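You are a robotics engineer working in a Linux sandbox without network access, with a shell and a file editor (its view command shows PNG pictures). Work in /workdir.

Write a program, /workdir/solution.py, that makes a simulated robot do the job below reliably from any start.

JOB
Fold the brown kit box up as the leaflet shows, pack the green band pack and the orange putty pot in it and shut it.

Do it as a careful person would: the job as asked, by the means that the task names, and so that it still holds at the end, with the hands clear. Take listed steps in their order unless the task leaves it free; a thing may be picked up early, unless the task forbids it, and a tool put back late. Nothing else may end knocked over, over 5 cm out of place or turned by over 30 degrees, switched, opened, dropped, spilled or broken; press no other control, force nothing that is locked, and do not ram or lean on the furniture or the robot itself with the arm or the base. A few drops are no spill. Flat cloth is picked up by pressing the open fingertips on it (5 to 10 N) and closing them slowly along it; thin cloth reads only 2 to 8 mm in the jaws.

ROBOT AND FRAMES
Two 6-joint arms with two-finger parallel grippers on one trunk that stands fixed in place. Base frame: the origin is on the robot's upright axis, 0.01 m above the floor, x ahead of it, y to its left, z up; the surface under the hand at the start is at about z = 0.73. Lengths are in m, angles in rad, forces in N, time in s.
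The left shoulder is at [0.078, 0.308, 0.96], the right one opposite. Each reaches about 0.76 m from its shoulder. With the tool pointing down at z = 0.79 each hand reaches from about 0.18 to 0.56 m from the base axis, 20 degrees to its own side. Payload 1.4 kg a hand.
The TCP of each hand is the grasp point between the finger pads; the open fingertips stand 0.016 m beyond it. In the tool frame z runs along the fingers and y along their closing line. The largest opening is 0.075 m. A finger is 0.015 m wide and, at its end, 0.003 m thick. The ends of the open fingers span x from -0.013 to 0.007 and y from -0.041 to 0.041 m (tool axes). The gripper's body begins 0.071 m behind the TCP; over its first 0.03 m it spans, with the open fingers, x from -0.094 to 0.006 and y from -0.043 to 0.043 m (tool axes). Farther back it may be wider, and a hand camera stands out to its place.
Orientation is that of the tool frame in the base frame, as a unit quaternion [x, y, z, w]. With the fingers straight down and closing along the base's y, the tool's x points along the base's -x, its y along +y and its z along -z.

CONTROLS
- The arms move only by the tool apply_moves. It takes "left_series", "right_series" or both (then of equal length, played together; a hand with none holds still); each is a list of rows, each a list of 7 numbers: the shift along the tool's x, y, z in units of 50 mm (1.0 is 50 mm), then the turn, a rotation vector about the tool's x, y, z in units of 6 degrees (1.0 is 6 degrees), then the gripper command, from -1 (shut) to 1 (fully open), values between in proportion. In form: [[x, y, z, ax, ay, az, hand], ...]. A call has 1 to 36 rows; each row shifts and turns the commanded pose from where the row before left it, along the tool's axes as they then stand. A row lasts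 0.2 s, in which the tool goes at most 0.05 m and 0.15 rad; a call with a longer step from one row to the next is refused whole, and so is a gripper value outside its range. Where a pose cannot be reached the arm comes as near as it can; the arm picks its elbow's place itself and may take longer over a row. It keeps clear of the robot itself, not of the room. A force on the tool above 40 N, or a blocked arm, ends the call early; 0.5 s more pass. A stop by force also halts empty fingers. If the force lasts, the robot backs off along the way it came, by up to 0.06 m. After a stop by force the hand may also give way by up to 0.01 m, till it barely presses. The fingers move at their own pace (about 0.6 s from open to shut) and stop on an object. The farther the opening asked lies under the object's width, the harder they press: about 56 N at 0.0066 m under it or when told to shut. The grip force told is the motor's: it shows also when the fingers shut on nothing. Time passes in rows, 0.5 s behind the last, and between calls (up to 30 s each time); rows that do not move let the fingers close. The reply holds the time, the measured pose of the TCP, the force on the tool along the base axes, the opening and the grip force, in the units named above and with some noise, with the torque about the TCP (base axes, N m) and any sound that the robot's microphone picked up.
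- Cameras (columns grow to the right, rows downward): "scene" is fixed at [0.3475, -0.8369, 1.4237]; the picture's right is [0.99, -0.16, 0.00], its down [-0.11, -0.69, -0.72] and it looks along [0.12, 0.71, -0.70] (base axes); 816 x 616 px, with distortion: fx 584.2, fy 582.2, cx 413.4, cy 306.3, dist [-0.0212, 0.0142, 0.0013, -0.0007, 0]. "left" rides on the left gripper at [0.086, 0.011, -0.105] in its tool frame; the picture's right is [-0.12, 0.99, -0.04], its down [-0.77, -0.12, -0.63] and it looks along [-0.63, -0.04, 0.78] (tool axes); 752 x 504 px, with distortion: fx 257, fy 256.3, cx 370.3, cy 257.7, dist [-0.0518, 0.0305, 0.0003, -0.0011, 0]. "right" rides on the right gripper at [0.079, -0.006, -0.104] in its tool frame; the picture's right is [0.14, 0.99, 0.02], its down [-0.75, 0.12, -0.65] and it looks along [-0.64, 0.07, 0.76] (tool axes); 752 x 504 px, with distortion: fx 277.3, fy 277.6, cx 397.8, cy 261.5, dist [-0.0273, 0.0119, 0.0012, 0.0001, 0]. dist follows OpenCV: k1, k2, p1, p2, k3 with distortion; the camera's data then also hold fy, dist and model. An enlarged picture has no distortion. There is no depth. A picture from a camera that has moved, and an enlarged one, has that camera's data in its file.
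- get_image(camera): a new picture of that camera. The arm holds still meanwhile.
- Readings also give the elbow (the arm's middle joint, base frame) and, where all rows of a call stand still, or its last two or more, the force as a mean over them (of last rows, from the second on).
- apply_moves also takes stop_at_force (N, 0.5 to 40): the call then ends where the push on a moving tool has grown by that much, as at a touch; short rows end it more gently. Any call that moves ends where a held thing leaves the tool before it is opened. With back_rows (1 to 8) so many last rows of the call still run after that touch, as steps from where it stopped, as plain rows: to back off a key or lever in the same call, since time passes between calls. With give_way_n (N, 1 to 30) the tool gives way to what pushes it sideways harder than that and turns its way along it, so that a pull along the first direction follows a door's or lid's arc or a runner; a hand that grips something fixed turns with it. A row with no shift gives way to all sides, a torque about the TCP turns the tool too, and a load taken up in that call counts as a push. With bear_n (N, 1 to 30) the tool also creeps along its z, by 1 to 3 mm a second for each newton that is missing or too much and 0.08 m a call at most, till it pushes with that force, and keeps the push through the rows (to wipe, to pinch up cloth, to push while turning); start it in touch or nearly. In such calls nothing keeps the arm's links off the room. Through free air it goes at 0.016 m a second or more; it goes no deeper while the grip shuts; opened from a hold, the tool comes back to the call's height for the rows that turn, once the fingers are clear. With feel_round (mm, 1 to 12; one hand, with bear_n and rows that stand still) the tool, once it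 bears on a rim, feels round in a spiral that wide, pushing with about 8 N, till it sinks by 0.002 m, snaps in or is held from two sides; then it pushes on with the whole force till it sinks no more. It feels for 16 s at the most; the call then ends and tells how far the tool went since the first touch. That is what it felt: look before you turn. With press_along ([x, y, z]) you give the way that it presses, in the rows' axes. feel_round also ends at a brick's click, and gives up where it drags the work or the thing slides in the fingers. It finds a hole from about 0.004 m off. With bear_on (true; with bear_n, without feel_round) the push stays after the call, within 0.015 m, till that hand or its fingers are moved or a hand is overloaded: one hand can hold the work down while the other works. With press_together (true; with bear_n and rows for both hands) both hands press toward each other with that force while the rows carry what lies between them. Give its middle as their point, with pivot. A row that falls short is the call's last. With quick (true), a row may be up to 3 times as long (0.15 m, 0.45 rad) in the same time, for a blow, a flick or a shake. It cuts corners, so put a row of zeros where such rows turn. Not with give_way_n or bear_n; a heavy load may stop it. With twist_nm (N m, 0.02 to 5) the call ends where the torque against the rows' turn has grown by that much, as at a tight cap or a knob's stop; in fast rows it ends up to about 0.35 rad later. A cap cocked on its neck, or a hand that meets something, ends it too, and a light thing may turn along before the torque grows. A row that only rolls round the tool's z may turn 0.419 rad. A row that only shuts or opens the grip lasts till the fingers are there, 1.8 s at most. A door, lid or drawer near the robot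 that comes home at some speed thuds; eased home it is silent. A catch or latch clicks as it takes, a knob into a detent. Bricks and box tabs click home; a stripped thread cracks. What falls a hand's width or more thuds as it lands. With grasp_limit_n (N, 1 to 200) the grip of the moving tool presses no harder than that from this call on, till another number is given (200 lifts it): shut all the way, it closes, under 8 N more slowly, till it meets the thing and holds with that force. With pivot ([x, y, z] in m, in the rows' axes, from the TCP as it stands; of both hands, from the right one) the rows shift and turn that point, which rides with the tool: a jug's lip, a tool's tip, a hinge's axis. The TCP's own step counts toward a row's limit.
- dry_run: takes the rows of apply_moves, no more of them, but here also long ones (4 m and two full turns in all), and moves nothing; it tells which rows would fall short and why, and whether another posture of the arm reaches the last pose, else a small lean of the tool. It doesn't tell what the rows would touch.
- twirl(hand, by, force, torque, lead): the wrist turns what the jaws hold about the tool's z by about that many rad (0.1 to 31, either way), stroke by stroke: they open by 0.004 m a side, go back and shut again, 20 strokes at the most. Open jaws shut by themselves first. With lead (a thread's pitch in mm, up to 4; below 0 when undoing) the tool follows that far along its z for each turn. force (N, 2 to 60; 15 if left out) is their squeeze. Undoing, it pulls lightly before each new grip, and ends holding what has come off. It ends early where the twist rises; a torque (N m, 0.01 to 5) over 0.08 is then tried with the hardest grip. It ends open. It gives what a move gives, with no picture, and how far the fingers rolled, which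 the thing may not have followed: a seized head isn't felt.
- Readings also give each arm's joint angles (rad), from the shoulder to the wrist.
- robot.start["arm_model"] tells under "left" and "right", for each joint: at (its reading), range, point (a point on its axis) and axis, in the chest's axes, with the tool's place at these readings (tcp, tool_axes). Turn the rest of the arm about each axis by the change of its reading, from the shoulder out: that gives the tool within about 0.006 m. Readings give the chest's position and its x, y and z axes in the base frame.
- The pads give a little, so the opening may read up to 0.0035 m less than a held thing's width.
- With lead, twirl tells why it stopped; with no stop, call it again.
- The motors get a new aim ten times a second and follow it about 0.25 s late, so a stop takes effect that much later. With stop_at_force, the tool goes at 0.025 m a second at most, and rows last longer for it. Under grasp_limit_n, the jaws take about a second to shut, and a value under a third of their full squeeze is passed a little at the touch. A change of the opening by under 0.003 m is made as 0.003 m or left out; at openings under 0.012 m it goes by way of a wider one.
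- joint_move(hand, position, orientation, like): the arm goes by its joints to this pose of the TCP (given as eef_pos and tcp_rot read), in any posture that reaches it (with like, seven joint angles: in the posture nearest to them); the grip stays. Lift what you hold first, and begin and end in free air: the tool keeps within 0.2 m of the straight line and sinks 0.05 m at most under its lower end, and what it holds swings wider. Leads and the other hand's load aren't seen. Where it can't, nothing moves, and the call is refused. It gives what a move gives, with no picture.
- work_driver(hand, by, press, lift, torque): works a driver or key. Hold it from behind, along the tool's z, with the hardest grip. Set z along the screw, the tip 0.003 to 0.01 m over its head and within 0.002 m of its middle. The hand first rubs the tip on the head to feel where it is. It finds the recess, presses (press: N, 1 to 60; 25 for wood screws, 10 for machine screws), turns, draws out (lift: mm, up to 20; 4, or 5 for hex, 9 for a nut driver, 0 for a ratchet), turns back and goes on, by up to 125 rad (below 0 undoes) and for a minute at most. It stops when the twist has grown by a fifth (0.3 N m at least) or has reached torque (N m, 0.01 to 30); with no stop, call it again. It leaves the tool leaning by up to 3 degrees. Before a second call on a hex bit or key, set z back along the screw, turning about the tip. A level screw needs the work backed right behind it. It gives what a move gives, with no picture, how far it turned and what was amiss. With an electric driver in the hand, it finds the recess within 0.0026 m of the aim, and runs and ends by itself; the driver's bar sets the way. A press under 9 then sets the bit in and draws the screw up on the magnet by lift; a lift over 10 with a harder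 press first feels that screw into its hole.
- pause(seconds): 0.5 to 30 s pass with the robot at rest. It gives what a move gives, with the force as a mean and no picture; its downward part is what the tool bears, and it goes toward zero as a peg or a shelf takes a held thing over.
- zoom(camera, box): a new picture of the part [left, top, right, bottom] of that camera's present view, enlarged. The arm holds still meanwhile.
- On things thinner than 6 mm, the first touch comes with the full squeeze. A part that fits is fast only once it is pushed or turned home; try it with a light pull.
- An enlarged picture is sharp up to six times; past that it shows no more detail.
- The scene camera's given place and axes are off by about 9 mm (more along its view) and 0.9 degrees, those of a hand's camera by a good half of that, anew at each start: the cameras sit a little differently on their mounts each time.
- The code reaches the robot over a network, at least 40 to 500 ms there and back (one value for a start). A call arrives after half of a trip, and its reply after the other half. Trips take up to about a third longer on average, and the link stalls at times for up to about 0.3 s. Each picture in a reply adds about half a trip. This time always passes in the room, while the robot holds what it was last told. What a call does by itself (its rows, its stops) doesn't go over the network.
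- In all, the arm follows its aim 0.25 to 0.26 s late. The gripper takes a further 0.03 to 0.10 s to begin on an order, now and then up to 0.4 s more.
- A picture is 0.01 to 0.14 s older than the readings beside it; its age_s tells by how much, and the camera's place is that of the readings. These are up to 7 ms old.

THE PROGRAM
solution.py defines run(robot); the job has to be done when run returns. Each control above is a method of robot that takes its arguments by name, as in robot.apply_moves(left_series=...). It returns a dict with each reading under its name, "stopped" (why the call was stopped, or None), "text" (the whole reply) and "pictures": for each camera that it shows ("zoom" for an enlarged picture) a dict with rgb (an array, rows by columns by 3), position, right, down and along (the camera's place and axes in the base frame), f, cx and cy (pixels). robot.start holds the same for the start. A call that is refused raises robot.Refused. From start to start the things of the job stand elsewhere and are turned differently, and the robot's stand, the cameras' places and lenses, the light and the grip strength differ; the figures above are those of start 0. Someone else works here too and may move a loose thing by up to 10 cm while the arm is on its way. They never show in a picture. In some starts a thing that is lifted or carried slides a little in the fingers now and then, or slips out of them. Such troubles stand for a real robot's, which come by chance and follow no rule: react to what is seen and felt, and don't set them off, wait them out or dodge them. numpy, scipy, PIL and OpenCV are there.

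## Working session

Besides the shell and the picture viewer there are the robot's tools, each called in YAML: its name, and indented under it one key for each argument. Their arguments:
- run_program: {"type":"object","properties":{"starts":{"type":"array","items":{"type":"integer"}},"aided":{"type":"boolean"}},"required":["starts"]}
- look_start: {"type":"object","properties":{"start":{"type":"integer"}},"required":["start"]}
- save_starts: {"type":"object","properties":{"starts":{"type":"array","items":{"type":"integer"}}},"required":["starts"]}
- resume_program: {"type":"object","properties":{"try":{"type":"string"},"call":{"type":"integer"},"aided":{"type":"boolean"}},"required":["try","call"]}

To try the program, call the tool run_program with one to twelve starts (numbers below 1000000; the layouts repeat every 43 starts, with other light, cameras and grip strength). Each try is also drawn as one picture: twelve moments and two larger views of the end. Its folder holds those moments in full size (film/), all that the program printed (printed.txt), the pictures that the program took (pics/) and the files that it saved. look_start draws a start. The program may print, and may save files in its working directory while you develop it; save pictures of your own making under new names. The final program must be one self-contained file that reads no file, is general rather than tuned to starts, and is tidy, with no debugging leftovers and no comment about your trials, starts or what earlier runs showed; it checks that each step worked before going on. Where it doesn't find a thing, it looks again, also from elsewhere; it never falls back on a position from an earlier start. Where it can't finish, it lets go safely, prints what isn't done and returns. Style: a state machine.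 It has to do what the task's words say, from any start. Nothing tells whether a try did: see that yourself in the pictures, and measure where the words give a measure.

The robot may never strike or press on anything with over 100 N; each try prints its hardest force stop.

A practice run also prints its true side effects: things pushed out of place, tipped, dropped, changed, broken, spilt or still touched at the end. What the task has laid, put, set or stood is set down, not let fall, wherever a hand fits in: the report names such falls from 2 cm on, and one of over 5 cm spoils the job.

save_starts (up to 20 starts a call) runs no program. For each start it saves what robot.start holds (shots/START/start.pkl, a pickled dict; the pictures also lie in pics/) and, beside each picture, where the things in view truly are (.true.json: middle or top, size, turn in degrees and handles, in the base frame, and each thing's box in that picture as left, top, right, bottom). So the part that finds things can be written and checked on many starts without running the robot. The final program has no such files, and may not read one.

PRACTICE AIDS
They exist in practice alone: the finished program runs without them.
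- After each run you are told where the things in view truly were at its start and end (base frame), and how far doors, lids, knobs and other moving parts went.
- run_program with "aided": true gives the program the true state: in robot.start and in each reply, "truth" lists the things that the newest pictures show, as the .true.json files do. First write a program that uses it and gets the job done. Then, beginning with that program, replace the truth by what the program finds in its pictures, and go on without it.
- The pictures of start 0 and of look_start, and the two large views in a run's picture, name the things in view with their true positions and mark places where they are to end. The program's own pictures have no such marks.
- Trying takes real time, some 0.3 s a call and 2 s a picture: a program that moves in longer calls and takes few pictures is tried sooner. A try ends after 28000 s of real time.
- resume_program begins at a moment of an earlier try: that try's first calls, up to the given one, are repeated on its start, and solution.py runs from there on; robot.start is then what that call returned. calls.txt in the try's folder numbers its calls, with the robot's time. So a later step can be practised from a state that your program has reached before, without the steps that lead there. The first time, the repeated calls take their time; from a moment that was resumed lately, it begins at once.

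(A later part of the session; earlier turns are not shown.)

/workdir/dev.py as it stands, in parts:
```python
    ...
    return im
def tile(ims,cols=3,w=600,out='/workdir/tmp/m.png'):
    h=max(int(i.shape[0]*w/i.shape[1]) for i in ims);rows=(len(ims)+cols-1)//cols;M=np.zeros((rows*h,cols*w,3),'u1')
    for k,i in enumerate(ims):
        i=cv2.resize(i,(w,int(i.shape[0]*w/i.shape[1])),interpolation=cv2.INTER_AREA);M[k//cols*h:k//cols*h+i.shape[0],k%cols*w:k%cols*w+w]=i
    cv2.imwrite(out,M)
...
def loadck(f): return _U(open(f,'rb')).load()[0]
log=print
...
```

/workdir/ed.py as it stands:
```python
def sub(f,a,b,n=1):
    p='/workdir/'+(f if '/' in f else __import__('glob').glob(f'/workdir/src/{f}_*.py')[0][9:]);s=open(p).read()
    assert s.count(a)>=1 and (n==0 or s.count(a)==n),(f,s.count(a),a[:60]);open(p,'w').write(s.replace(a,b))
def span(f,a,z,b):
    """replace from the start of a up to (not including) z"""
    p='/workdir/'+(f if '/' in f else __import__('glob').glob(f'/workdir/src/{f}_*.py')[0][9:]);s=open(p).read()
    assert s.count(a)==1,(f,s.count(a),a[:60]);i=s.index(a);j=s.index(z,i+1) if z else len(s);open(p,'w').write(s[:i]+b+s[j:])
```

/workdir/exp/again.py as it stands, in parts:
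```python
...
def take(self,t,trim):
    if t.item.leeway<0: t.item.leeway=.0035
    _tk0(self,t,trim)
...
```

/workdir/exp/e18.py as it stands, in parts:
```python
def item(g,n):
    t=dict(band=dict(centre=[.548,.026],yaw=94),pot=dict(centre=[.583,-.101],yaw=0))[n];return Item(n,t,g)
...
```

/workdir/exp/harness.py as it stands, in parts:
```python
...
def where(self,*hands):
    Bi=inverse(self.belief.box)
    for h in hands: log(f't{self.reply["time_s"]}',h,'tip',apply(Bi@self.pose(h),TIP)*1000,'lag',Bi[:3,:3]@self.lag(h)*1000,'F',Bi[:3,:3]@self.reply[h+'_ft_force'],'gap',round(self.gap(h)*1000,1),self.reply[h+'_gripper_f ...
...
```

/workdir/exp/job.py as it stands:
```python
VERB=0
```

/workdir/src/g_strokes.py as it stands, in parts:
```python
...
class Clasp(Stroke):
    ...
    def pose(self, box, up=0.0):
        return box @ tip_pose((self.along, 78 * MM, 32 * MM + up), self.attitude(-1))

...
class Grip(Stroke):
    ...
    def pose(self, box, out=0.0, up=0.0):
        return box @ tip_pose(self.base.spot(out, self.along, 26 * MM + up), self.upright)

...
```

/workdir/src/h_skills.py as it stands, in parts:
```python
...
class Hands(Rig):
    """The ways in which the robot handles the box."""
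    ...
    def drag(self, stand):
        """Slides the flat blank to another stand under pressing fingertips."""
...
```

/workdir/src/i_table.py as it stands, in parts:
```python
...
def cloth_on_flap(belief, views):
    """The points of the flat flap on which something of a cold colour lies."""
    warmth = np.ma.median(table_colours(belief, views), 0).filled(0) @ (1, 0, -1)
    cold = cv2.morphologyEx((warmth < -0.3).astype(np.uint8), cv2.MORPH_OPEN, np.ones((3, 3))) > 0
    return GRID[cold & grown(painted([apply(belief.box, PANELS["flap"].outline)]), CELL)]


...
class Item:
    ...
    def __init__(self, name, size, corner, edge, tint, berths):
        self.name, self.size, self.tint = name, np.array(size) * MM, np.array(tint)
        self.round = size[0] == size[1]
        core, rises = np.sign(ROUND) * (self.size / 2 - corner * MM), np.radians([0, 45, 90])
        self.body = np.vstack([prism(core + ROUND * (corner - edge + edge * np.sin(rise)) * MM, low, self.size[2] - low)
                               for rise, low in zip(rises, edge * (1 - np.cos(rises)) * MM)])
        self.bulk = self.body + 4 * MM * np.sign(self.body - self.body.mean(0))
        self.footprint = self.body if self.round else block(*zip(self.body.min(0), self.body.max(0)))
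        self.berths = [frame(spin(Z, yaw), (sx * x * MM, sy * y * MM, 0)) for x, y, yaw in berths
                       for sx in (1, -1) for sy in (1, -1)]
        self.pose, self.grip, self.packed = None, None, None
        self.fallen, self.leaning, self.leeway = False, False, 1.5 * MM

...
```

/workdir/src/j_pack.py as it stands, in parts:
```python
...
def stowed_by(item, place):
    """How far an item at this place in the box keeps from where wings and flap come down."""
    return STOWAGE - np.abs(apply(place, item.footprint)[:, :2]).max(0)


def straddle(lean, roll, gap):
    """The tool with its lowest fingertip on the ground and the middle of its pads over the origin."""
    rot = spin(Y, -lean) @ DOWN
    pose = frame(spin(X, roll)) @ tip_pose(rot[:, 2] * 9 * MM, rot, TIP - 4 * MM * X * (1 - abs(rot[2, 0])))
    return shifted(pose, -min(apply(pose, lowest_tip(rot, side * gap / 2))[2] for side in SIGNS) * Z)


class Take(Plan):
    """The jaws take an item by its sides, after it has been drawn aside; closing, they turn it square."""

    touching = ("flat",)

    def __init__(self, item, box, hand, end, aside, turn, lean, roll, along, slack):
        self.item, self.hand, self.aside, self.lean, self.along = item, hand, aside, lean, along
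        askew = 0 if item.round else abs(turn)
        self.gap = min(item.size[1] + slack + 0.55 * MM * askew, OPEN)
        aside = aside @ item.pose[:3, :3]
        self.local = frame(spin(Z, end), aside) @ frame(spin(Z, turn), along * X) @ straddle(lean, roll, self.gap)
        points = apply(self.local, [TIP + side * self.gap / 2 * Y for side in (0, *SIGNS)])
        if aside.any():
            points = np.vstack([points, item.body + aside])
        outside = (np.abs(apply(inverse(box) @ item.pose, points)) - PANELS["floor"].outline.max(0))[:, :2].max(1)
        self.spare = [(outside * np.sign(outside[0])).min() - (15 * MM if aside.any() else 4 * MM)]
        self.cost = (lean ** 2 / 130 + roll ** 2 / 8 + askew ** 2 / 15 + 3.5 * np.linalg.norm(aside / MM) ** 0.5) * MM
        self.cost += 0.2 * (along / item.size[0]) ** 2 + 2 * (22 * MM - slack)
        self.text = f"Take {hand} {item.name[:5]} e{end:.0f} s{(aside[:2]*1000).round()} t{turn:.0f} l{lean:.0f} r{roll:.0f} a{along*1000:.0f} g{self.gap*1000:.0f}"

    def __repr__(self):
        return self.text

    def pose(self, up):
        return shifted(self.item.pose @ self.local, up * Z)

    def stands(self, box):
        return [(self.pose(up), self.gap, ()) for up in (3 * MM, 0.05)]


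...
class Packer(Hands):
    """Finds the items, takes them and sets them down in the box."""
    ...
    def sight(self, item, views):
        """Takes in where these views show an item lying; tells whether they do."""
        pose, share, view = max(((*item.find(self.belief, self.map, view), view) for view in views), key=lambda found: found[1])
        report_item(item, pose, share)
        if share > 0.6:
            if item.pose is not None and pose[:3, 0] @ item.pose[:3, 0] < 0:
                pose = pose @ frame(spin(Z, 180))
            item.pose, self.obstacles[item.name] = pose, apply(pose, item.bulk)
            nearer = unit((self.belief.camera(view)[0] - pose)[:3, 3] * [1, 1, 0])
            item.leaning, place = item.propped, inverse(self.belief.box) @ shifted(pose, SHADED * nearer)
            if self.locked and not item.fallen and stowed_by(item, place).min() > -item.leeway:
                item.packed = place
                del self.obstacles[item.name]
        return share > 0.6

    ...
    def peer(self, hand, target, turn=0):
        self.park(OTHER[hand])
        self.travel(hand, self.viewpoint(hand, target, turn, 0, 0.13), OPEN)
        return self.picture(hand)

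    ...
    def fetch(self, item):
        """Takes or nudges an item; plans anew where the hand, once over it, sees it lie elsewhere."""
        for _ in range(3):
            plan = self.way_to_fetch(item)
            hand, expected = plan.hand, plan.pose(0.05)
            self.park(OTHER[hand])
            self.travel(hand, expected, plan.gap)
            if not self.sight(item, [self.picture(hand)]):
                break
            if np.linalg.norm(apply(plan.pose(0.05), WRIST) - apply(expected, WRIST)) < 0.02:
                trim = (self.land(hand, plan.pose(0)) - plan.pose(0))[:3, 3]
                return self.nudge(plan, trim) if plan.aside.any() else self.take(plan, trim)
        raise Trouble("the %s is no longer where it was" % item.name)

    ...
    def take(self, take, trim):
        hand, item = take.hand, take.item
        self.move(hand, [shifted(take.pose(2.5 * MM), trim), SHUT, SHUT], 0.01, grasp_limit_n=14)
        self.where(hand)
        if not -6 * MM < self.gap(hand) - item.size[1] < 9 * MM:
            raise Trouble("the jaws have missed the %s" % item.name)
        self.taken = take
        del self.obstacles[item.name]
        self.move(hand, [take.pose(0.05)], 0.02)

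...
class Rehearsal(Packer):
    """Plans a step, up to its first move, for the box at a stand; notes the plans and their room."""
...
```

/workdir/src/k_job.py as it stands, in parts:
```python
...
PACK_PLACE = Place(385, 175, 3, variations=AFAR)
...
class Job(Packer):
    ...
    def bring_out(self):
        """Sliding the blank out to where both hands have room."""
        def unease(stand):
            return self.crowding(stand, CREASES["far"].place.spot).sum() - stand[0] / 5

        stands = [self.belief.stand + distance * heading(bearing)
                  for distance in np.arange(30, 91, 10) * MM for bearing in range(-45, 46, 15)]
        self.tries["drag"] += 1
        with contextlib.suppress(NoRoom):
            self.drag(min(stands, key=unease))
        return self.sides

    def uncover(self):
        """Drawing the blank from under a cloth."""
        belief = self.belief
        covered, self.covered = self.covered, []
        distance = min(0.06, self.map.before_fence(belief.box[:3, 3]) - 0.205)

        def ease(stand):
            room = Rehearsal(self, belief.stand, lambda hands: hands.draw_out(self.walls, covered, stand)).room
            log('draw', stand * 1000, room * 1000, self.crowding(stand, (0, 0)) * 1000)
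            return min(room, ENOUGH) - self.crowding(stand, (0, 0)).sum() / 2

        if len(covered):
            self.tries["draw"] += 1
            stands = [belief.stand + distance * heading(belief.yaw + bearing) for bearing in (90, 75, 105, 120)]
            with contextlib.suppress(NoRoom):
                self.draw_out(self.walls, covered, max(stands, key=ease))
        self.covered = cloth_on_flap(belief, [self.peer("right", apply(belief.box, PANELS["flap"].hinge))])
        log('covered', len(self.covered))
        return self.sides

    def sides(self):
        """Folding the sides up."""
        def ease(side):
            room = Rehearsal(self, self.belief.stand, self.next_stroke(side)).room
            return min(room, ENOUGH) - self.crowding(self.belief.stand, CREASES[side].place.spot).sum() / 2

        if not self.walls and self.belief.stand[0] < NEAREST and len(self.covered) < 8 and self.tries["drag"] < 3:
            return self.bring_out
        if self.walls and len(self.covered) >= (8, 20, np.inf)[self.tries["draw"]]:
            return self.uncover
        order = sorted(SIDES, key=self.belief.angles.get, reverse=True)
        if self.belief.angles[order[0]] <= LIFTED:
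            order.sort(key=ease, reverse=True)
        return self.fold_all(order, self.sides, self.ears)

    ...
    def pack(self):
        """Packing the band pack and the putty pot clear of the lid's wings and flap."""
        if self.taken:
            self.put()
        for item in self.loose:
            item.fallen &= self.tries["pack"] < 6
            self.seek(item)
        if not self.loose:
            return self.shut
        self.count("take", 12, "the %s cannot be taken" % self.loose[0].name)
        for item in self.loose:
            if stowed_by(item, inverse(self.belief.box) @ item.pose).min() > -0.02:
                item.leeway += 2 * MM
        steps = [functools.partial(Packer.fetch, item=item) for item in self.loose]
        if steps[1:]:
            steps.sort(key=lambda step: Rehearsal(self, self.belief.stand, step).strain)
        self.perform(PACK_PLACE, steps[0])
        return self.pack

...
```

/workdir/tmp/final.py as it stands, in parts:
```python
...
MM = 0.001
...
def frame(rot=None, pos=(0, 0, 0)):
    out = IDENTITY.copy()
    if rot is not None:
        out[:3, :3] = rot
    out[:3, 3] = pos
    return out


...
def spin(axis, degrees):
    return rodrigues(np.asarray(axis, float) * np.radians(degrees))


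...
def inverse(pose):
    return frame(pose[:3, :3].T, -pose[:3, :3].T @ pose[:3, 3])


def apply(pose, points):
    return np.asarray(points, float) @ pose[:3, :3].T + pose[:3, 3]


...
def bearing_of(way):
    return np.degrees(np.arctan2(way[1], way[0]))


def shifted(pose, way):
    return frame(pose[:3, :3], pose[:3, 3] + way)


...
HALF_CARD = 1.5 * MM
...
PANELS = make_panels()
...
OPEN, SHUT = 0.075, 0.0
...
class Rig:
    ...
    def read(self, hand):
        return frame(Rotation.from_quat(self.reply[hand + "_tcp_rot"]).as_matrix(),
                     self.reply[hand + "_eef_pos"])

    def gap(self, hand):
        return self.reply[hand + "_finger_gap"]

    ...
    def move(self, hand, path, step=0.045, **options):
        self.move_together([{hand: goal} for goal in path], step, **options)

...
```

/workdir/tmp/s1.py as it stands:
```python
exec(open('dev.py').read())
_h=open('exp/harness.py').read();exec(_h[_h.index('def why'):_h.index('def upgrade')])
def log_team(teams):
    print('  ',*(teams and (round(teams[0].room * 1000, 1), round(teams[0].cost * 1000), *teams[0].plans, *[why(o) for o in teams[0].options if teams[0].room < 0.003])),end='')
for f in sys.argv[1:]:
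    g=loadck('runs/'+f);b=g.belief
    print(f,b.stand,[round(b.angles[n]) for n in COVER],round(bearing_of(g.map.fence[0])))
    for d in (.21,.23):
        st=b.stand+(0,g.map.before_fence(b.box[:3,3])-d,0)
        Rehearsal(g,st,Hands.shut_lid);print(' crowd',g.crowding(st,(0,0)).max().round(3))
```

```bash
cd /workdir && cat > tmp/f30.py <<'E'
from ed import *
sub('j','after it has been drawn aside; closing, they turn it square."""','after it has been drawn aside; one that lies askew, they first turn square."""')
sub('j','''        askew = 0 if item.round else abs(turn)
        self.gap = min(item.size[1] + slack + 0.55 * MM * askew, OPEN)
        aside = aside @ item.pose[:3, :3]
        self.local = frame(spin(Z, end), aside) @ frame(spin(Z, turn), along * X) @ straddle(lean, roll, self.gap)
        points = apply(self.local, [''','''        self.askew = 0 if item.round else turn
        self.gap = min(item.size[1] + slack + 0.55 * MM * abs(self.askew), OPEN)
        aside = aside @ item.pose[:3, :3]
        self.base = frame(spin(Z, end), aside) @ frame(spin(Z, turn), along * X)
        self.local = straddle(lean, roll, self.gap)
        points = apply(self.base @ self.local, [''')
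sub('j','roll ** 2 / 8 + askew ** 2 / 15 + 3.5 * np.linalg.norm(aside / MM) ** 0.5) * MM\n        self.cost += 0.2','roll ** 2 / 8 + self.askew ** 2 / 15) * MM\n        self.cost += 3.5 * MM * np.linalg.norm(aside / MM) ** 0.5 + 0.2')
sub('j','''    def pose(self, up):
        return shifted(self.item.pose @ self.local, up * Z)

    def stands(self, box):
        return [(self.pose(up), self.gap, ()) for up in (3 * MM, 0.05)]
''','''    def pose(self, up, turn=0):
        return shifted(self.item.pose @ self.base @ frame(spin(Z, turn)) @ self.local, up * Z)

    def stands(self, box):
        return [(self.pose(*key), self.gap, ()) for key in ((3 * MM, 0), (3 * MM, self.askew), (0.05, 0))]
''')
sub('j','''            if self.locked and not item.fallen and stowed_by(item, place).min() > -item.leeway:
''','''            spare = stowed_by(item, place).min() if self.locked else -np.inf
            item.inside = place if spare > -0.02 else None
            if spare > -item.leeway and not item.fallen:
''')
sub('j','''sees it lie elsewhere."""
''','''sees it lie elsewhere."""
        if item.inside is not None:
            item.pose = self.belief.box @ item.inside
''')
sub('j','''        self.move(hand, [shifted(take.pose(2.5 * MM), trim), SHUT, SHUT], 0.01, grasp_limit_n=14)
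        self.where(hand)
''','''        pose, squaring = (shifted(take.pose(2.5 * MM, turn), trim) for turn in (0, take.askew))
        self.move(hand, [pose, SHUT, SHUT], 0.01, grasp_limit_n=14)
        if abs(take.askew) > 4:
            log('askew', self.gap(hand))
            self.move(hand, [squaring], 0.005)
            self.move(hand, [take.gap, take.gap, pose, pose, SHUT, SHUT], 0.005)
        self.where(hand)
''')
sub('i','''        self.pose, self.grip, self.packed = None, None, None
''','''        self.pose, self.grip, self.inside, self.packed = None, None, None, None
''')
sub('k','''            if stowed_by(item, inverse(self.belief.box) @ item.pose).min() > -0.02:
''','''            if item.inside is not None:
''')
E
PYTHONPATH=. python3 tmp/f30.py
cat > tmp/s7.py <<'E'
exec(open('tmp/s1.py').read().split('for f in sys')[0])
g=loadck('runs/098_start131/ck864.pkl')
it=g.items[0];print(it.packed[:2,3]*1000,bearing_of(it.packed[:3,0]),g.belief.stand)
for x,y,a in((-52,16,92),(-58,16,92),(-45,0,70),(-30,40,10)):
  it.inside=frame(spin(Z,a),(x*MM,y*MM,HALF_CARD));it.packed=None
  print('\n',x,y,a,end=' ')
  for st in list(g.stands(PACK_PLACE))[:3]:
    print('\n   ',(st*[1000,1000,1]).round(),end='');Rehearsal(g,st,lambda h:h.fetch(it))
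E
time python3 tmp/s7.py | cut -c1-220
```

```text
[-53.06  13.59] 88.3130470520388 [ 0.38 -0.23  2.4 ]

 -52 16 92 
    [385. -71.   3.]   -1.3 50 Take left green e180 s[  0. -40.] t2 l9 r5 a-19 g69 []   6.7 3 Put left -33,-5 y-93 l9 r-1 [34.93 17.7   8.84]   -7.2 50 Nudge left v-40 t63 l15 ['2:-3 p0-near', '3:-7 p2-near']
    [ 385. -171.    3.]   -1.3 50 Take right green e180 s[  0. -40.] t4 l-0 r4 a-21 g70 []   7.1 3 Put right -33,-8 y91 l2 r1 [37.9  12.74  9.57]   -2.1 52 Nudge left v-38 t80 l21 ['2:-1 p0-near', '3:-2 p2-near']
    [360. -12.   3.]   -1.3 63 Take left green e180 s[  0. -40.] t1 l-10 r6 a-25 g68 ['0:2 p1-6', '1:2 p1-6']   4.6 11 Put left -33,-7 y-93 l-5 r-2 [34.39 14.1   8.36]   -13.2 81 Nudge right v40 t-35 l15 ['2:-5 p1-near',
 -58 16 92 
    [385. -71.   3.]   -1.3 47 Take left green e180 s[  0. -40.] t1 l9 r3 a-17 g68 []   6.8 3 Put left -33,6 y-93 l9 r-1 [35.4  15.26  9.5 ]   -8.7 58 Nudge left v-18 t-15 l16 ['2:-9 p0-near', '3:-9 p3-near']
    [ 385. -171.    3.]   -1.3 49 Take left green e180 s[  0. -40.] t-0 l16 r4 a-14 g68 []   6.3 4 Put left -32,9 y-91 l21 r-1 [40.54 12.32  8.66]   -8.7 63 Nudge left v-24 t-4 l31 ['2:-9 p0-near', '3:-9 p0-near']
    [360. -12.   3.]   -1.3 61 Take left green e180 s[  0. -40.] t2 l-10 r4 a-24 g69 []   4.5 11 Put left -33,-7 y-94 l-5 r-2 [33.32 13.27  8.46]   -10.9 88 Nudge right v14 t19 l15 ['2:-10 p1-near', '3:-11 p2-near', '4:-
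 -45 0 70 
    [385. -71.   3.]   0.9 31 Take left green e180 s[0. 0.] t-4 l23 r-9 a-12 g70 ['0:1 p2-near', '1:1 p2-near']   6.0 4 Put left -33,6 y-95 l23 r-1 [31.5  14.21  9.63]
    [ 385. -171.    3.]   0.6 36 Take left green e180 s[0. 0.] t4 l30 r-8 a-17 g70 ['0:1 p2-near', '1:1 p2-near']   6.9 3 Put left -33,-0 y-94 l30 r-1 [32.28 26.39  9.43]
    [360. -12.   3.]   -3.9 48 Take right green e0 s[0. 0.] t0 l3 r10 a0 g66 ['0:-4 p3-near', '1:-4 p3-near']   5.6 5 Put right -34,-8 y91 l9 r1 [35.7  12.51  9.35]
 -30 40 10 
    [385. -71.   3.]   1.7 31 Take right green e0 s[ -0. -40.] t-2 l9 r2 a-1 g69 []   5.7 4 Put right -34,-7 y92 l10 r1 [35.03 13.87  9.37]   -6.7 119 Nudge right v-17 t-83 l25 ['2:-7 p1-inner', '3:-7 p1-inner']
    [ 385. -171.    3.]   1.7 31 Take right green e0 s[ -0. -40.] t-0 l12 r2 a-0 g68 []   5.8 4 Put right -34,-4 y92 l12 r1 [34.15 21.22  9.31]   -6.6 116 Nudge right v-15 t-82 l22 ['2:-7 p3-inner', '3:-7 p3-inner']
    [360. -12.   3.]   1.7 31 Take left green e0 s[ -0. -40.] t-3 l6 r2 a0 g69 []   5.0 8 Put left -33,-8 y-89 l7 r-2 [38.18 13.52  8.96]   -9.9 159 Nudge right v22 t-74 l21 ['2:-10 p1-inner', '3:-10 p1-inner']
real	0m33.580s
user	0m33.591s
sys	0m0.092s
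```

```bash
cd /workdir && cat > tmp/s7.py <<'E'
exec(open('tmp/s1.py').read().split('for f in sys')[0])
g=loadck('runs/098_start131/ck864.pkl')
it=g.items[0]
_f=Hands.families
for AS in([0],[2]):
 def fam(s,kind,a,opts,b):
    if kind is Take: opts=[opts[0],[opts[1][0]] if AS==[0] else [opts[1][4]/2,-opts[1][4]/2]]
    return _f(s,kind,a,opts,b)
 Packer.families=fam
 for x,y,a in((-52,16,92),(-58,16,92),(-30,40,10),(-30,-42,0)):
  it.inside=frame(spin(Z,a),(x*MM,y*MM,HALF_CARD));it.packed=None
  print('\n',x,y,a,end=' ')
  for st in list(g.stands(PACK_PLACE))[:2]:
    print('\n   ',end='');Rehearsal(g,st,lambda h:h.fetch(it))
E
time python3 tmp/s7.py | sed -E 's/ +[0-9.-]+ [0-9]+ Put[^]]*\]//' | cut -c1-220
```

```text
 -52 16 92 
      -5.8 74 Take right green e0 s[0. 0.] t0 l15 r10 a-11 g60 ['0:-6 p3-near', '1:-6 p3-near']
      -6.9 77 Take right green e0 s[0. 0.] t1 l18 r10 a-8 g62 ['0:-7 p3-near', '1:-7 p3-near']
 -58 16 92 
      -6.4 73 Take left green e180 s[0. 0.] t-2 l15 r1 a-3 g69 ['0:-6 p0-near', '1:-6 p0-near', '2:-5 p0-near']
      -7.4 77 Take right green e180 s[0. 0.] t1 l-1 r3 a-2 g69 ['0:-7 p0-near', '1:-7 p2-near', '2:-6 p0-near']
 -30 40 10 
      -9.9 213 Take right green e0 s[0. 0.] t17 l39 r10 a-6 g70 ['0:-10 p1-inner', '1:-6 p1-inner', '2:1 p12-P'] ['0:1 p4-near']
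      -9.1 218 Take right green e0 s[0. 0.] t22 l39 r10 a-11 g71 ['0:-8 p1-inner', '1:-9 p3-near', '2:2 p12-P'] ['0:1 p4-near']
 -30 -42 0 
      -2.9 58 Take left green e0 s[0. 0.] t9 l-4 r-9 a0 g73 ['0:-3 p2-near back ear', '1:0 p0-back']
      -5.9 73 Take right green e0 s[0. 0.] t5 l8 r3 a0 g70 ['0:-5 p0-back', '1:-6 p0-back', '2:-1 p0-near back ear']
 -52 16 92 
      -0.6 38 Take left green e180 s[  0. -20.] t-0 l10 r-4 a-11 g68 []   -7.1 50 Nudge left v-40 t63 l15 ['2:-3 p0-near', '3:-7 p2-near']
      -0.6 40 Take left green e180 s[  0. -20.] t-1 l19 r-2 a-8 g68 ['0:3 p4-near', '1:3 p4-near']   -2.2 48 Nudge left v-39 t81 l20 ['2:-1 p0-near', '3:-2 p2-near']
 -58 16 92 
      -0.6 45 Take left green e180 s[  0. -20.] t-0 l3 r-5 a-3 g67 ['0:-0 p2-near', '1:-0 p2-near']   -9.5 65 Nudge left v-39 t4 l15 ['2:-9 p0-near', '3:-10 p2-near']
      -0.6 45 Take right green e180 s[  0. -20.] t-0 l-0 r-7 a-7 g68 ['0:1 p2-near', '1:1 p2-near']   -8.8 62 Nudge left v-29 t1 l18 ['2:-9 p0-near', '3:-9 p2-near']
 -30 40 10 
      -1.8 53 Take right green e0 s[ -0. -20.] t-1 l18 r10 a-7 g68 []   -6.2 111 Nudge right v-22 t-83 l23 ['2:-6 p1-inner', '3:-6 p1-inner']
      -1.8 55 Take right green e0 s[ -0. -20.] t-0 l12 r10 a-15 g68 []   -6.7 117 Nudge right v-5 t-80 l23 ['2:-7 p1-inner', '3:-7 p1-inner']
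 -30 -42 0 
      -3.5 49 Take left green e0 s[ 0. 20.] t-0 l7 r-9 a-0 g68 ['0:1 p2-near back ear', '1:1 p2-near back ear']   -5.4 59 Nudge left v-19 t75 l15 ['2:-4 p1-near back ear', '3:-5 p2-near back ear']
      -3.5 54 Take right green e0 s[ 0. 20.] t-1 l3 r-9 a-8 g65 ['0:3 p2-near back ear']   -8.7 66 Nudge right v-25 t13 l15 ['2:-8 p1-near back ear', '3:-9 p2-near back ear', '4:3 p2-near back ear']
real	0m26.856s
user	0m26.961s
sys	0m0.048s
```

```bash
cd /workdir; awk -F'[# ]' '$2>=15 && $2<=130' runs/098_start131/log.txt | grep -v " tip " | cut -c1-150 | head -60; echo; awk -F'[# ]' '$2>=15 && $2<=130' runs/097_start131/log.txt | grep -E "stand|fit|covered" | cut -c1-100 | head -24; ls runs/098_start131/film
```

```text
#16 roomiest 12.6 4 Peer
#18 fit l 0.92 [ 440. -220.] 22 d [ 4. -0. -4.] 0  
#18 fit l 0.89 [ 440. -221.] 22 
#18 fit l 0.88 [ 439. -219.] 21 
#21 item green 1.0 [612.  32. 754.] 114 [610.  29. 764.] -65.0 0
#21 item orang 1.0 [629. -83. 754.] 0 [621. -87. 767.] -177.0 0
#21 covered 6
#21 CK sides t42
#21 stand [ 439. -220.   22.] 10.3 19
#21 planned Prise right near at60 f-1 p-13 g75 Hold left [46. 63.] lean [-1. 29.] x [-0.9  0.4]
#24 fit l 0.88 [ 441. -221.] 22 d [ 5. -1. -1.] 0  
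#31 felt 0.3
#34 fit r 0.91 [ 440. -221.] 22 d [ 4.  0. -0.] 0  
#39 felt 0.1
#40 beyond 0 5 -9.0 -1.3
#41 beyond 1.5 5 -6.2 -1.4
#42 beyond 3 5 -4.4 -1.3
#43 beyond 6 5 0.9 -1.2
#44 beyond 10 5 4.3 -0.6
#50 fit r 0.88 [ 440. -221.] 22 d [ 4. -0. -0.] 0  near=15~10/16
#50 CK sides t94
#50 stand [ 440. -221.   22.] 10.3 18
#50 planned Push right near at56 f-1 p-17 g50 Hold left [46. 63.] lean [-1. 29.] x [-0.9  0.4]
#52 fit r 0.90 [ 440. -221.] 22 d [ 4. -0. -1.] 0  
#55 lowered 0
#57 drive 76 82 3.4 1
#58 drive 98 101 2.8 1
#59 drive 117 116 2.5 1
#60 drive 132 132 2.6 1
#61 drive 148 141 2.6 1
#62 drive 153 145 3.3 1
#63 drive 153 148 4.1 1
#64 drive 153 149 4.6 1
#65 drive 153 149 5.0 1
#66 drive 153 151 5.4 1
#70 fit r 0.79 [ 440. -221.] 22 d [ 4.  0. -1.] 0  near=87/87 nfe=-12/-12 nbe=-11/-12
#70 CK sides t122
#70 stand [ 386. -134.    5.] 7.7 3
#70 roomiest 31.2 1 Grip right near at-0 f1 p0 g0
#75 fit r 0.82 [ 441. -220.] 22 d [ 5. -0. -1.] 0  
#80 fit rs 0.84 [ 390. -134.] 7 d [ 3. -0. -3.] 0  
#80 planned Prise right far at-3 f1 p7 g74 Hold left [-7. 51.] lean [-4. 23.] x [0.7 0.7]
#84 fit l 0.82 [ 390. -135.] 7 d [ 3. -1. -4.] 0  
#89 felt 0.5
#92 fit r 0.77 [ 390. -137.] 7 d [ 3. -2. -3.] 0  
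#101 felt 3.0
#102 beyond 0 5 -8.5 -0.8
#103 beyond 1.5 5 -7.2 -0.6
#104 beyond 3 5 -1.2 -0.7
#105 beyond 6 5 4.6 -1.4
#106 beyond 10 5 6.9 -2.3
#112 fit r 0.74 [ 387. -138.] 6 d [ 5. -3. -3.] 0  far=4/0
#112 CK sides t210
#112 stand [ 387. -138.    6.] 6.2 0
#112 planned Prise right far at-1 f1 p12 g75 Hold left [-52.  10.] lean [-14.  11.] x [-0.7 -0.7]
#116 fit l 0.93 [ 385. -136.] 6 d [ 3. -2. -2.] 0  
#121 felt 0.6
#124 fit r 0.76 [ 386. -137.] 6 d [ 4. -3. -2.] 0  

#18 fit l 0.91 [ 441. -221.] 22 d [ 5. -1. -3.] 0  
#18 fit l 0.88 [ 441. -221.] 22 
#18 fit l 0.87 [ 440. -220.] 22 
#21 covered 4
#21 stand [ 440. -222.   22.] 9.1 16
#24 fit l 0.88 [ 442. -222.] 22 d [ 6. -2. -1.] 0  
#34 fit r 0.92 [ 441. -223.] 22 d [ 4.  0. -0.] 0  
#50 fit r 0.92 [ 441. -224.] 22 d [ 4. -2. -1.] 0  near=15~3/16
#50 stand [ 441. -224.   22.] 9.0 17
#52 fit r 0.88 [ 441. -224.] 22 d [ 4. -2. -1.] 0  
#71 fit r 0.77 [ 442. -225.] 22 d [ 5. -4. -1.] 0  near=90/87 nfe=-14/-13 nbe=-12/-13
#71 stand [ 385. -140.    5.] 8.6 1
#76 fit r 0.83 [ 440. -224.] 22 d [ 3. -3. -1.] 0  
#81 fit rs 0.92 [ 387. -136.] 6 d [ 4. -0. -3.] 0  
#85 fit l 0.80 [ 387. -138.] 6 d [ 4. -2. -3.] 0  
#94 fit r 0.81 [ 386. -139.] 6 d [ 3. -3. -2.] 0  
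#113 fit r 0.83 [ 385. -141.] 4 d [ 5. -5. -2.] -1  far=13/13
#113 stand [ 385. -141.    4.] 5.0 0
#117 fit l 0.93 [ 383. -137.] 4 d [ 3. -2. -2.] -1  
#126 fit r 0.86 [ 383. -138.] 5 d [ 3. -3. -2.] 0  
00_0s.png
01_42s.png
02_110s.png
03_196s.png
04_306s.png
05_476s.png
06_735s.png
07_906s.png
08_1122s.png
09_1389s.png
10_1816s.png
11_2208s.png
```

```bash
cd /workdir; rm -f tmp/m.png; python3 - <<'E'
import cv2,numpy as np,glob
rows=[]
for r in('098','097'):
    fs=sorted(glob.glob(f'runs/{r}_start131/film/*.png'));ims=[]
    for k in(0,2,3,11):
        im=cv2.imread(fs[k]);h,w=im.shape[:2];c=im[int(h*.5):int(h*.95),int(w*.42):int(w*.82)]
        c=cv2.resize(c,(400,340));cv2.putText(c,r+' '+fs[k].split('/')[-1],(5,20),0,.6,(0,0,255),2);ims.append(c)
    rows.append(np.hstack(ims))
cv2.imwrite('tmp/m.png',np.vstack(rows))
E
grep -n "^def cloth_on_flap" -A26 src/*.py | cut -d- -f3-; grep -n "def draw_out" -A32 src/h_skills.py | cut -d- -f2-; for f in runs/09[0-8]_*/log.txt; do c=$(grep " covered " $f | awk '{printf "%s,",$3}'); s=$(grep -o "SHORTS.*" $f | tail -1); d=${f%/log.txt}; [ "$c" != "0," -o -n "$s" ] && echo -n "${d#runs/} $c ${s#SHORTS}; "; done | sed 's/_start/:/g; s/  */ /g'
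```

```text
src/i_table.py:83:def cloth_on_flap(belief, views):
    """The points of the flat flap on which something of a cold colour lies."""
    warmth = np.ma.median(table_colours(belief, views), 0).filled(0) @ (1, 0, -1)
    cold = cv2.morphologyEx((warmth < -0.3).astype(np.uint8), cv2.MORPH_OPEN, np.ones((3, 3))) > 0
    return GRID[cold & grown(painted([apply(belief.box, PANELS["flap"].outline)]), CELL)]


def prism(points, low, high):
    return np.vstack([np.asarray(points) * [1, 1, 0] + level * Z for level in (low, high)])


class TableMap:
    """What surrounds the flat blank: the table's near edge, the instruments on its left, and loose things."""

    def __init__(self, belief, views):
        colours = table_colours(belief, views)
        colour = np.ma.median(colours, 0).data
        warmth = colour[..., 0] - colour[..., 2]
        self.centre = belief.box[:3, 3]
        blank = painted(apply(belief.box, outline) for outline in outlines({}))
        seen = ~colours.mask.all((0, 3))
        self.known = seen & ~grown(blank, 6 * MM)
        self.dark = (colour.mean(2) < -0.4) & (warmth > -0.4) & (GRID[..., 0] > SHADOW)
        self.fence = self.border(90, 14)
        self.brink = self.border(bearing_of(self.fence[0]) + 90, 4)
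        within = (self.support(GRID) > 0.02) & (self.before_fence(GRID) > 8 * MM) & (GRID[..., 0] > SHADOW)
        within &= np.linalg.norm((GRID - self.centre)[..., :2], axis=-1) < 0.53
603:    def draw_out(self, walls, covered, stand):
        """Draws the blank from under a cloth that lies on these points, while the other hand keeps the cloth in place."""
        belief, way = self.belief, self.belief.box[:3, 1]
        x, y, _ = apply(inverse(belief.box), covered).T
        spot = np.clip(x[y >= np.median(y)].mean(), -0.06, 0.06), y.max() + 8 * MM
        pins = self.families(Pin, (spot, np.ptp(y) + 22 * MM), [], [(60, 120), (-5, 5), (18, 40)])
        pin, grip = self.choose(pins, self.grips(walls, stand))
        hand = pin.hand
        self.grip_wall(grip)
        self.home_in(hand, pin.hover)
        start = shifted(self.land(hand, belief.box @ pin.local), 2 * MM * Z)
        end = self.skim(hand, start, -pin.length * way)
        pinning = pressing(hand, shifted(start, -pin.length * way - 4 * MM * Z), -pin.force * Z)
        self.move(hand, [SHUT, SHUT, pinning], 0.006, grasp_limit_n=30)
        self.where(hand)
        fine(self,hand,'flap')
        self.slide(grip, stand)
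        fine(self,hand,'flap')
        self.move(hand, [end, pin.gap, pin.gap, pin.gap, *(shifted(start, up * Z) for up in (5 * MM, 0.08))], 0.012)
        self.look(grip.hand, "scene")

    def viewpoint(self, hand, target, turn, sway, height):
        peer, = self.choose(self.families(Peer, (hand, target, turn, sway, height), [], [(-0.05, 0.2), (5, 38), (0, 0.08)]))
        return peer.pose

    def calibrate(self, hand):
        self.park(OTHER[hand])
        views = []
        for spot, turn, sway, height in (((0, 0, 0), 70, 15, 0.16), ((0.04, 0, 0), 0, 0, 0.19),
                                         ((0.06, 0.04, 0), -70, -15, 0.1)):
            self.travel(hand, self.viewpoint(hand, apply(self.belief.box, spot), turn, sway, height), OPEN)
            views.append(self.picture(hand))
        find_fingertips(self.belief, hand, views)
090:43 14,0, ; 090:48 8, ; 090:52 209, ; 091:20 9,0, ; 091:29 4, ; 091:52 193,31,0, [6. 0.]; 093:111 4, ; 093:44 112,8, [ 3. -6.]; 093:45 2, ; 093:50 37,35,14, [10. -2.]; 093:95 67,0, ; 094:50 33,0, [ 2. -6.]; 094:52 172,32,9, [2. 5.]; 094:95 68,0, [ 1. -5.]; 095:87 87,0, ; 095:88 2, ; 095:91 5, ; 095:93 91,0, ; 096:138 57,23,0, [ 7. -2.]; 096:86 20,12, ; 096:87 88,0, [ 3. -9.]; 096:93 92,0, [ 4. -7.]; 097:131 4, ; 097:134 6, ; 097:86 22,0, [ 6. -2.]; 097:93 89,22,0, [ 9. -4.]; 098:131 6, [-23. 45.]; 098:52 144,0, [ 4. -5.]; 
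```

View /workdir/tmp/m.png

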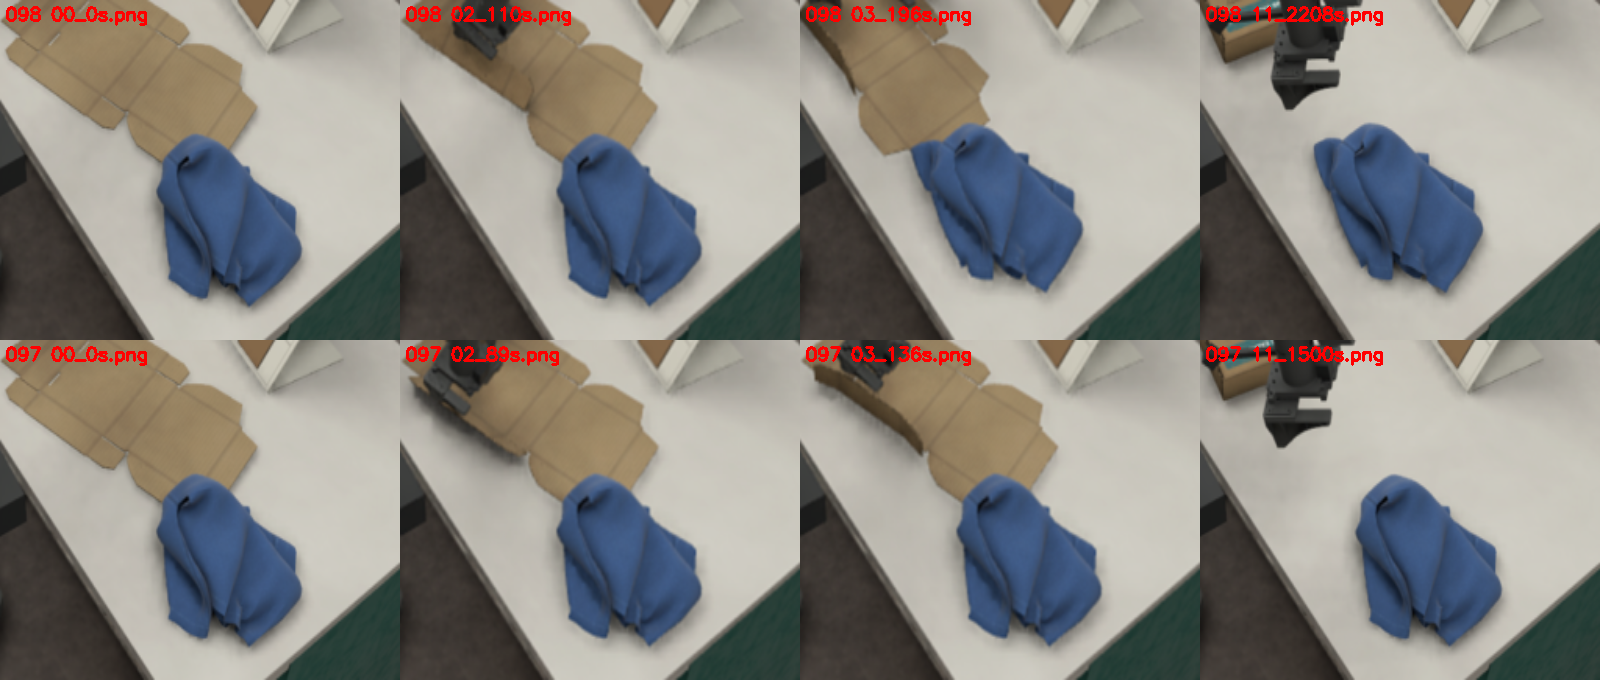

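```bash
cd /workdir && grep -c "self.askew" src/j_pack.py && cat > tmp/f31.py <<'E'
from ed import *
sub('k','(8, 20, np.inf)[self.tries["draw"]]','(1, 6, np.inf)[self.tries["draw"]]')
sub('k','''        self.covered = cloth_on_flap(belief, [self.peer("right", apply(belief.box, PANELS["flap"].hinge))])
        log('covered', len(self.covered))
        return self.sides
''','''        return self.look_at_flap

    def look_at_flap(self):
        """Seeing that the blank lies free."""
        view = self.peer("right", apply(self.belief.box, PANELS["flap"].hinge))
        self.covered = cloth_on_flap(self.belief, [view])
        log('covered', len(self.covered))
        return self.sides
''')
sub('k','''            self.drag(min(stands, key=unease))
        return self.sides
''','''            self.drag(min(stands, key=unease))
        return self.look_at_flap if len(self.covered) else self.sides
''')
E
PYTHONPATH=. python3 tmp/f31.py && ./mk exp/job.py && time ./FK 1 7 && PACK=0,0,0 ./FK 3 10; for s in 1 7 3 10; do grep -E "askew|TROUBLE|Not done|Error" tmp/fake$s/log.txt | cut -c1-150 | head -5; done; python3 strip.py tmp/tidy.py
```

```text
4
1 cpu57 t1088 n454 short0 shifts6
7 cpu173 t1166 n468 short0 shifts9
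   #161 TROUBLE the left arm finds no free way

Prise-r-far:1(1) Tuck-r-far:2(1) Tuck-r-near:0(18) Prise-r-near:7(2) Poke-r-lid:2(1) 
3 cpu41 t321 n99 short0 shifts3
10 cpu11 t268 n85 short0 shifts1
Take-l-green:1(5) Take-l-green:2(4) Take-l-green:1(4) 
Take-r-green:2(1) Take-r-green:1(1) 
#409 askew 0.046
#161 TROUBLE the left arm finds no free way
unused local stands {'box'}
unused local stands {'box'}
unused local stands {'box'}
unused local stands {'box'}
3196 lines; 33 long
real	2m53.964s
user	3m49.075s
sys	0m0.289s
```

```bash
cd /workdir && ./mk exp/job.py && tail -3 solution.py && grep -c look_at_flap solution.py
```

```text
    g=_restore(*a);upgrade(g.belief);return g
VERB=0
CK=''
3
```

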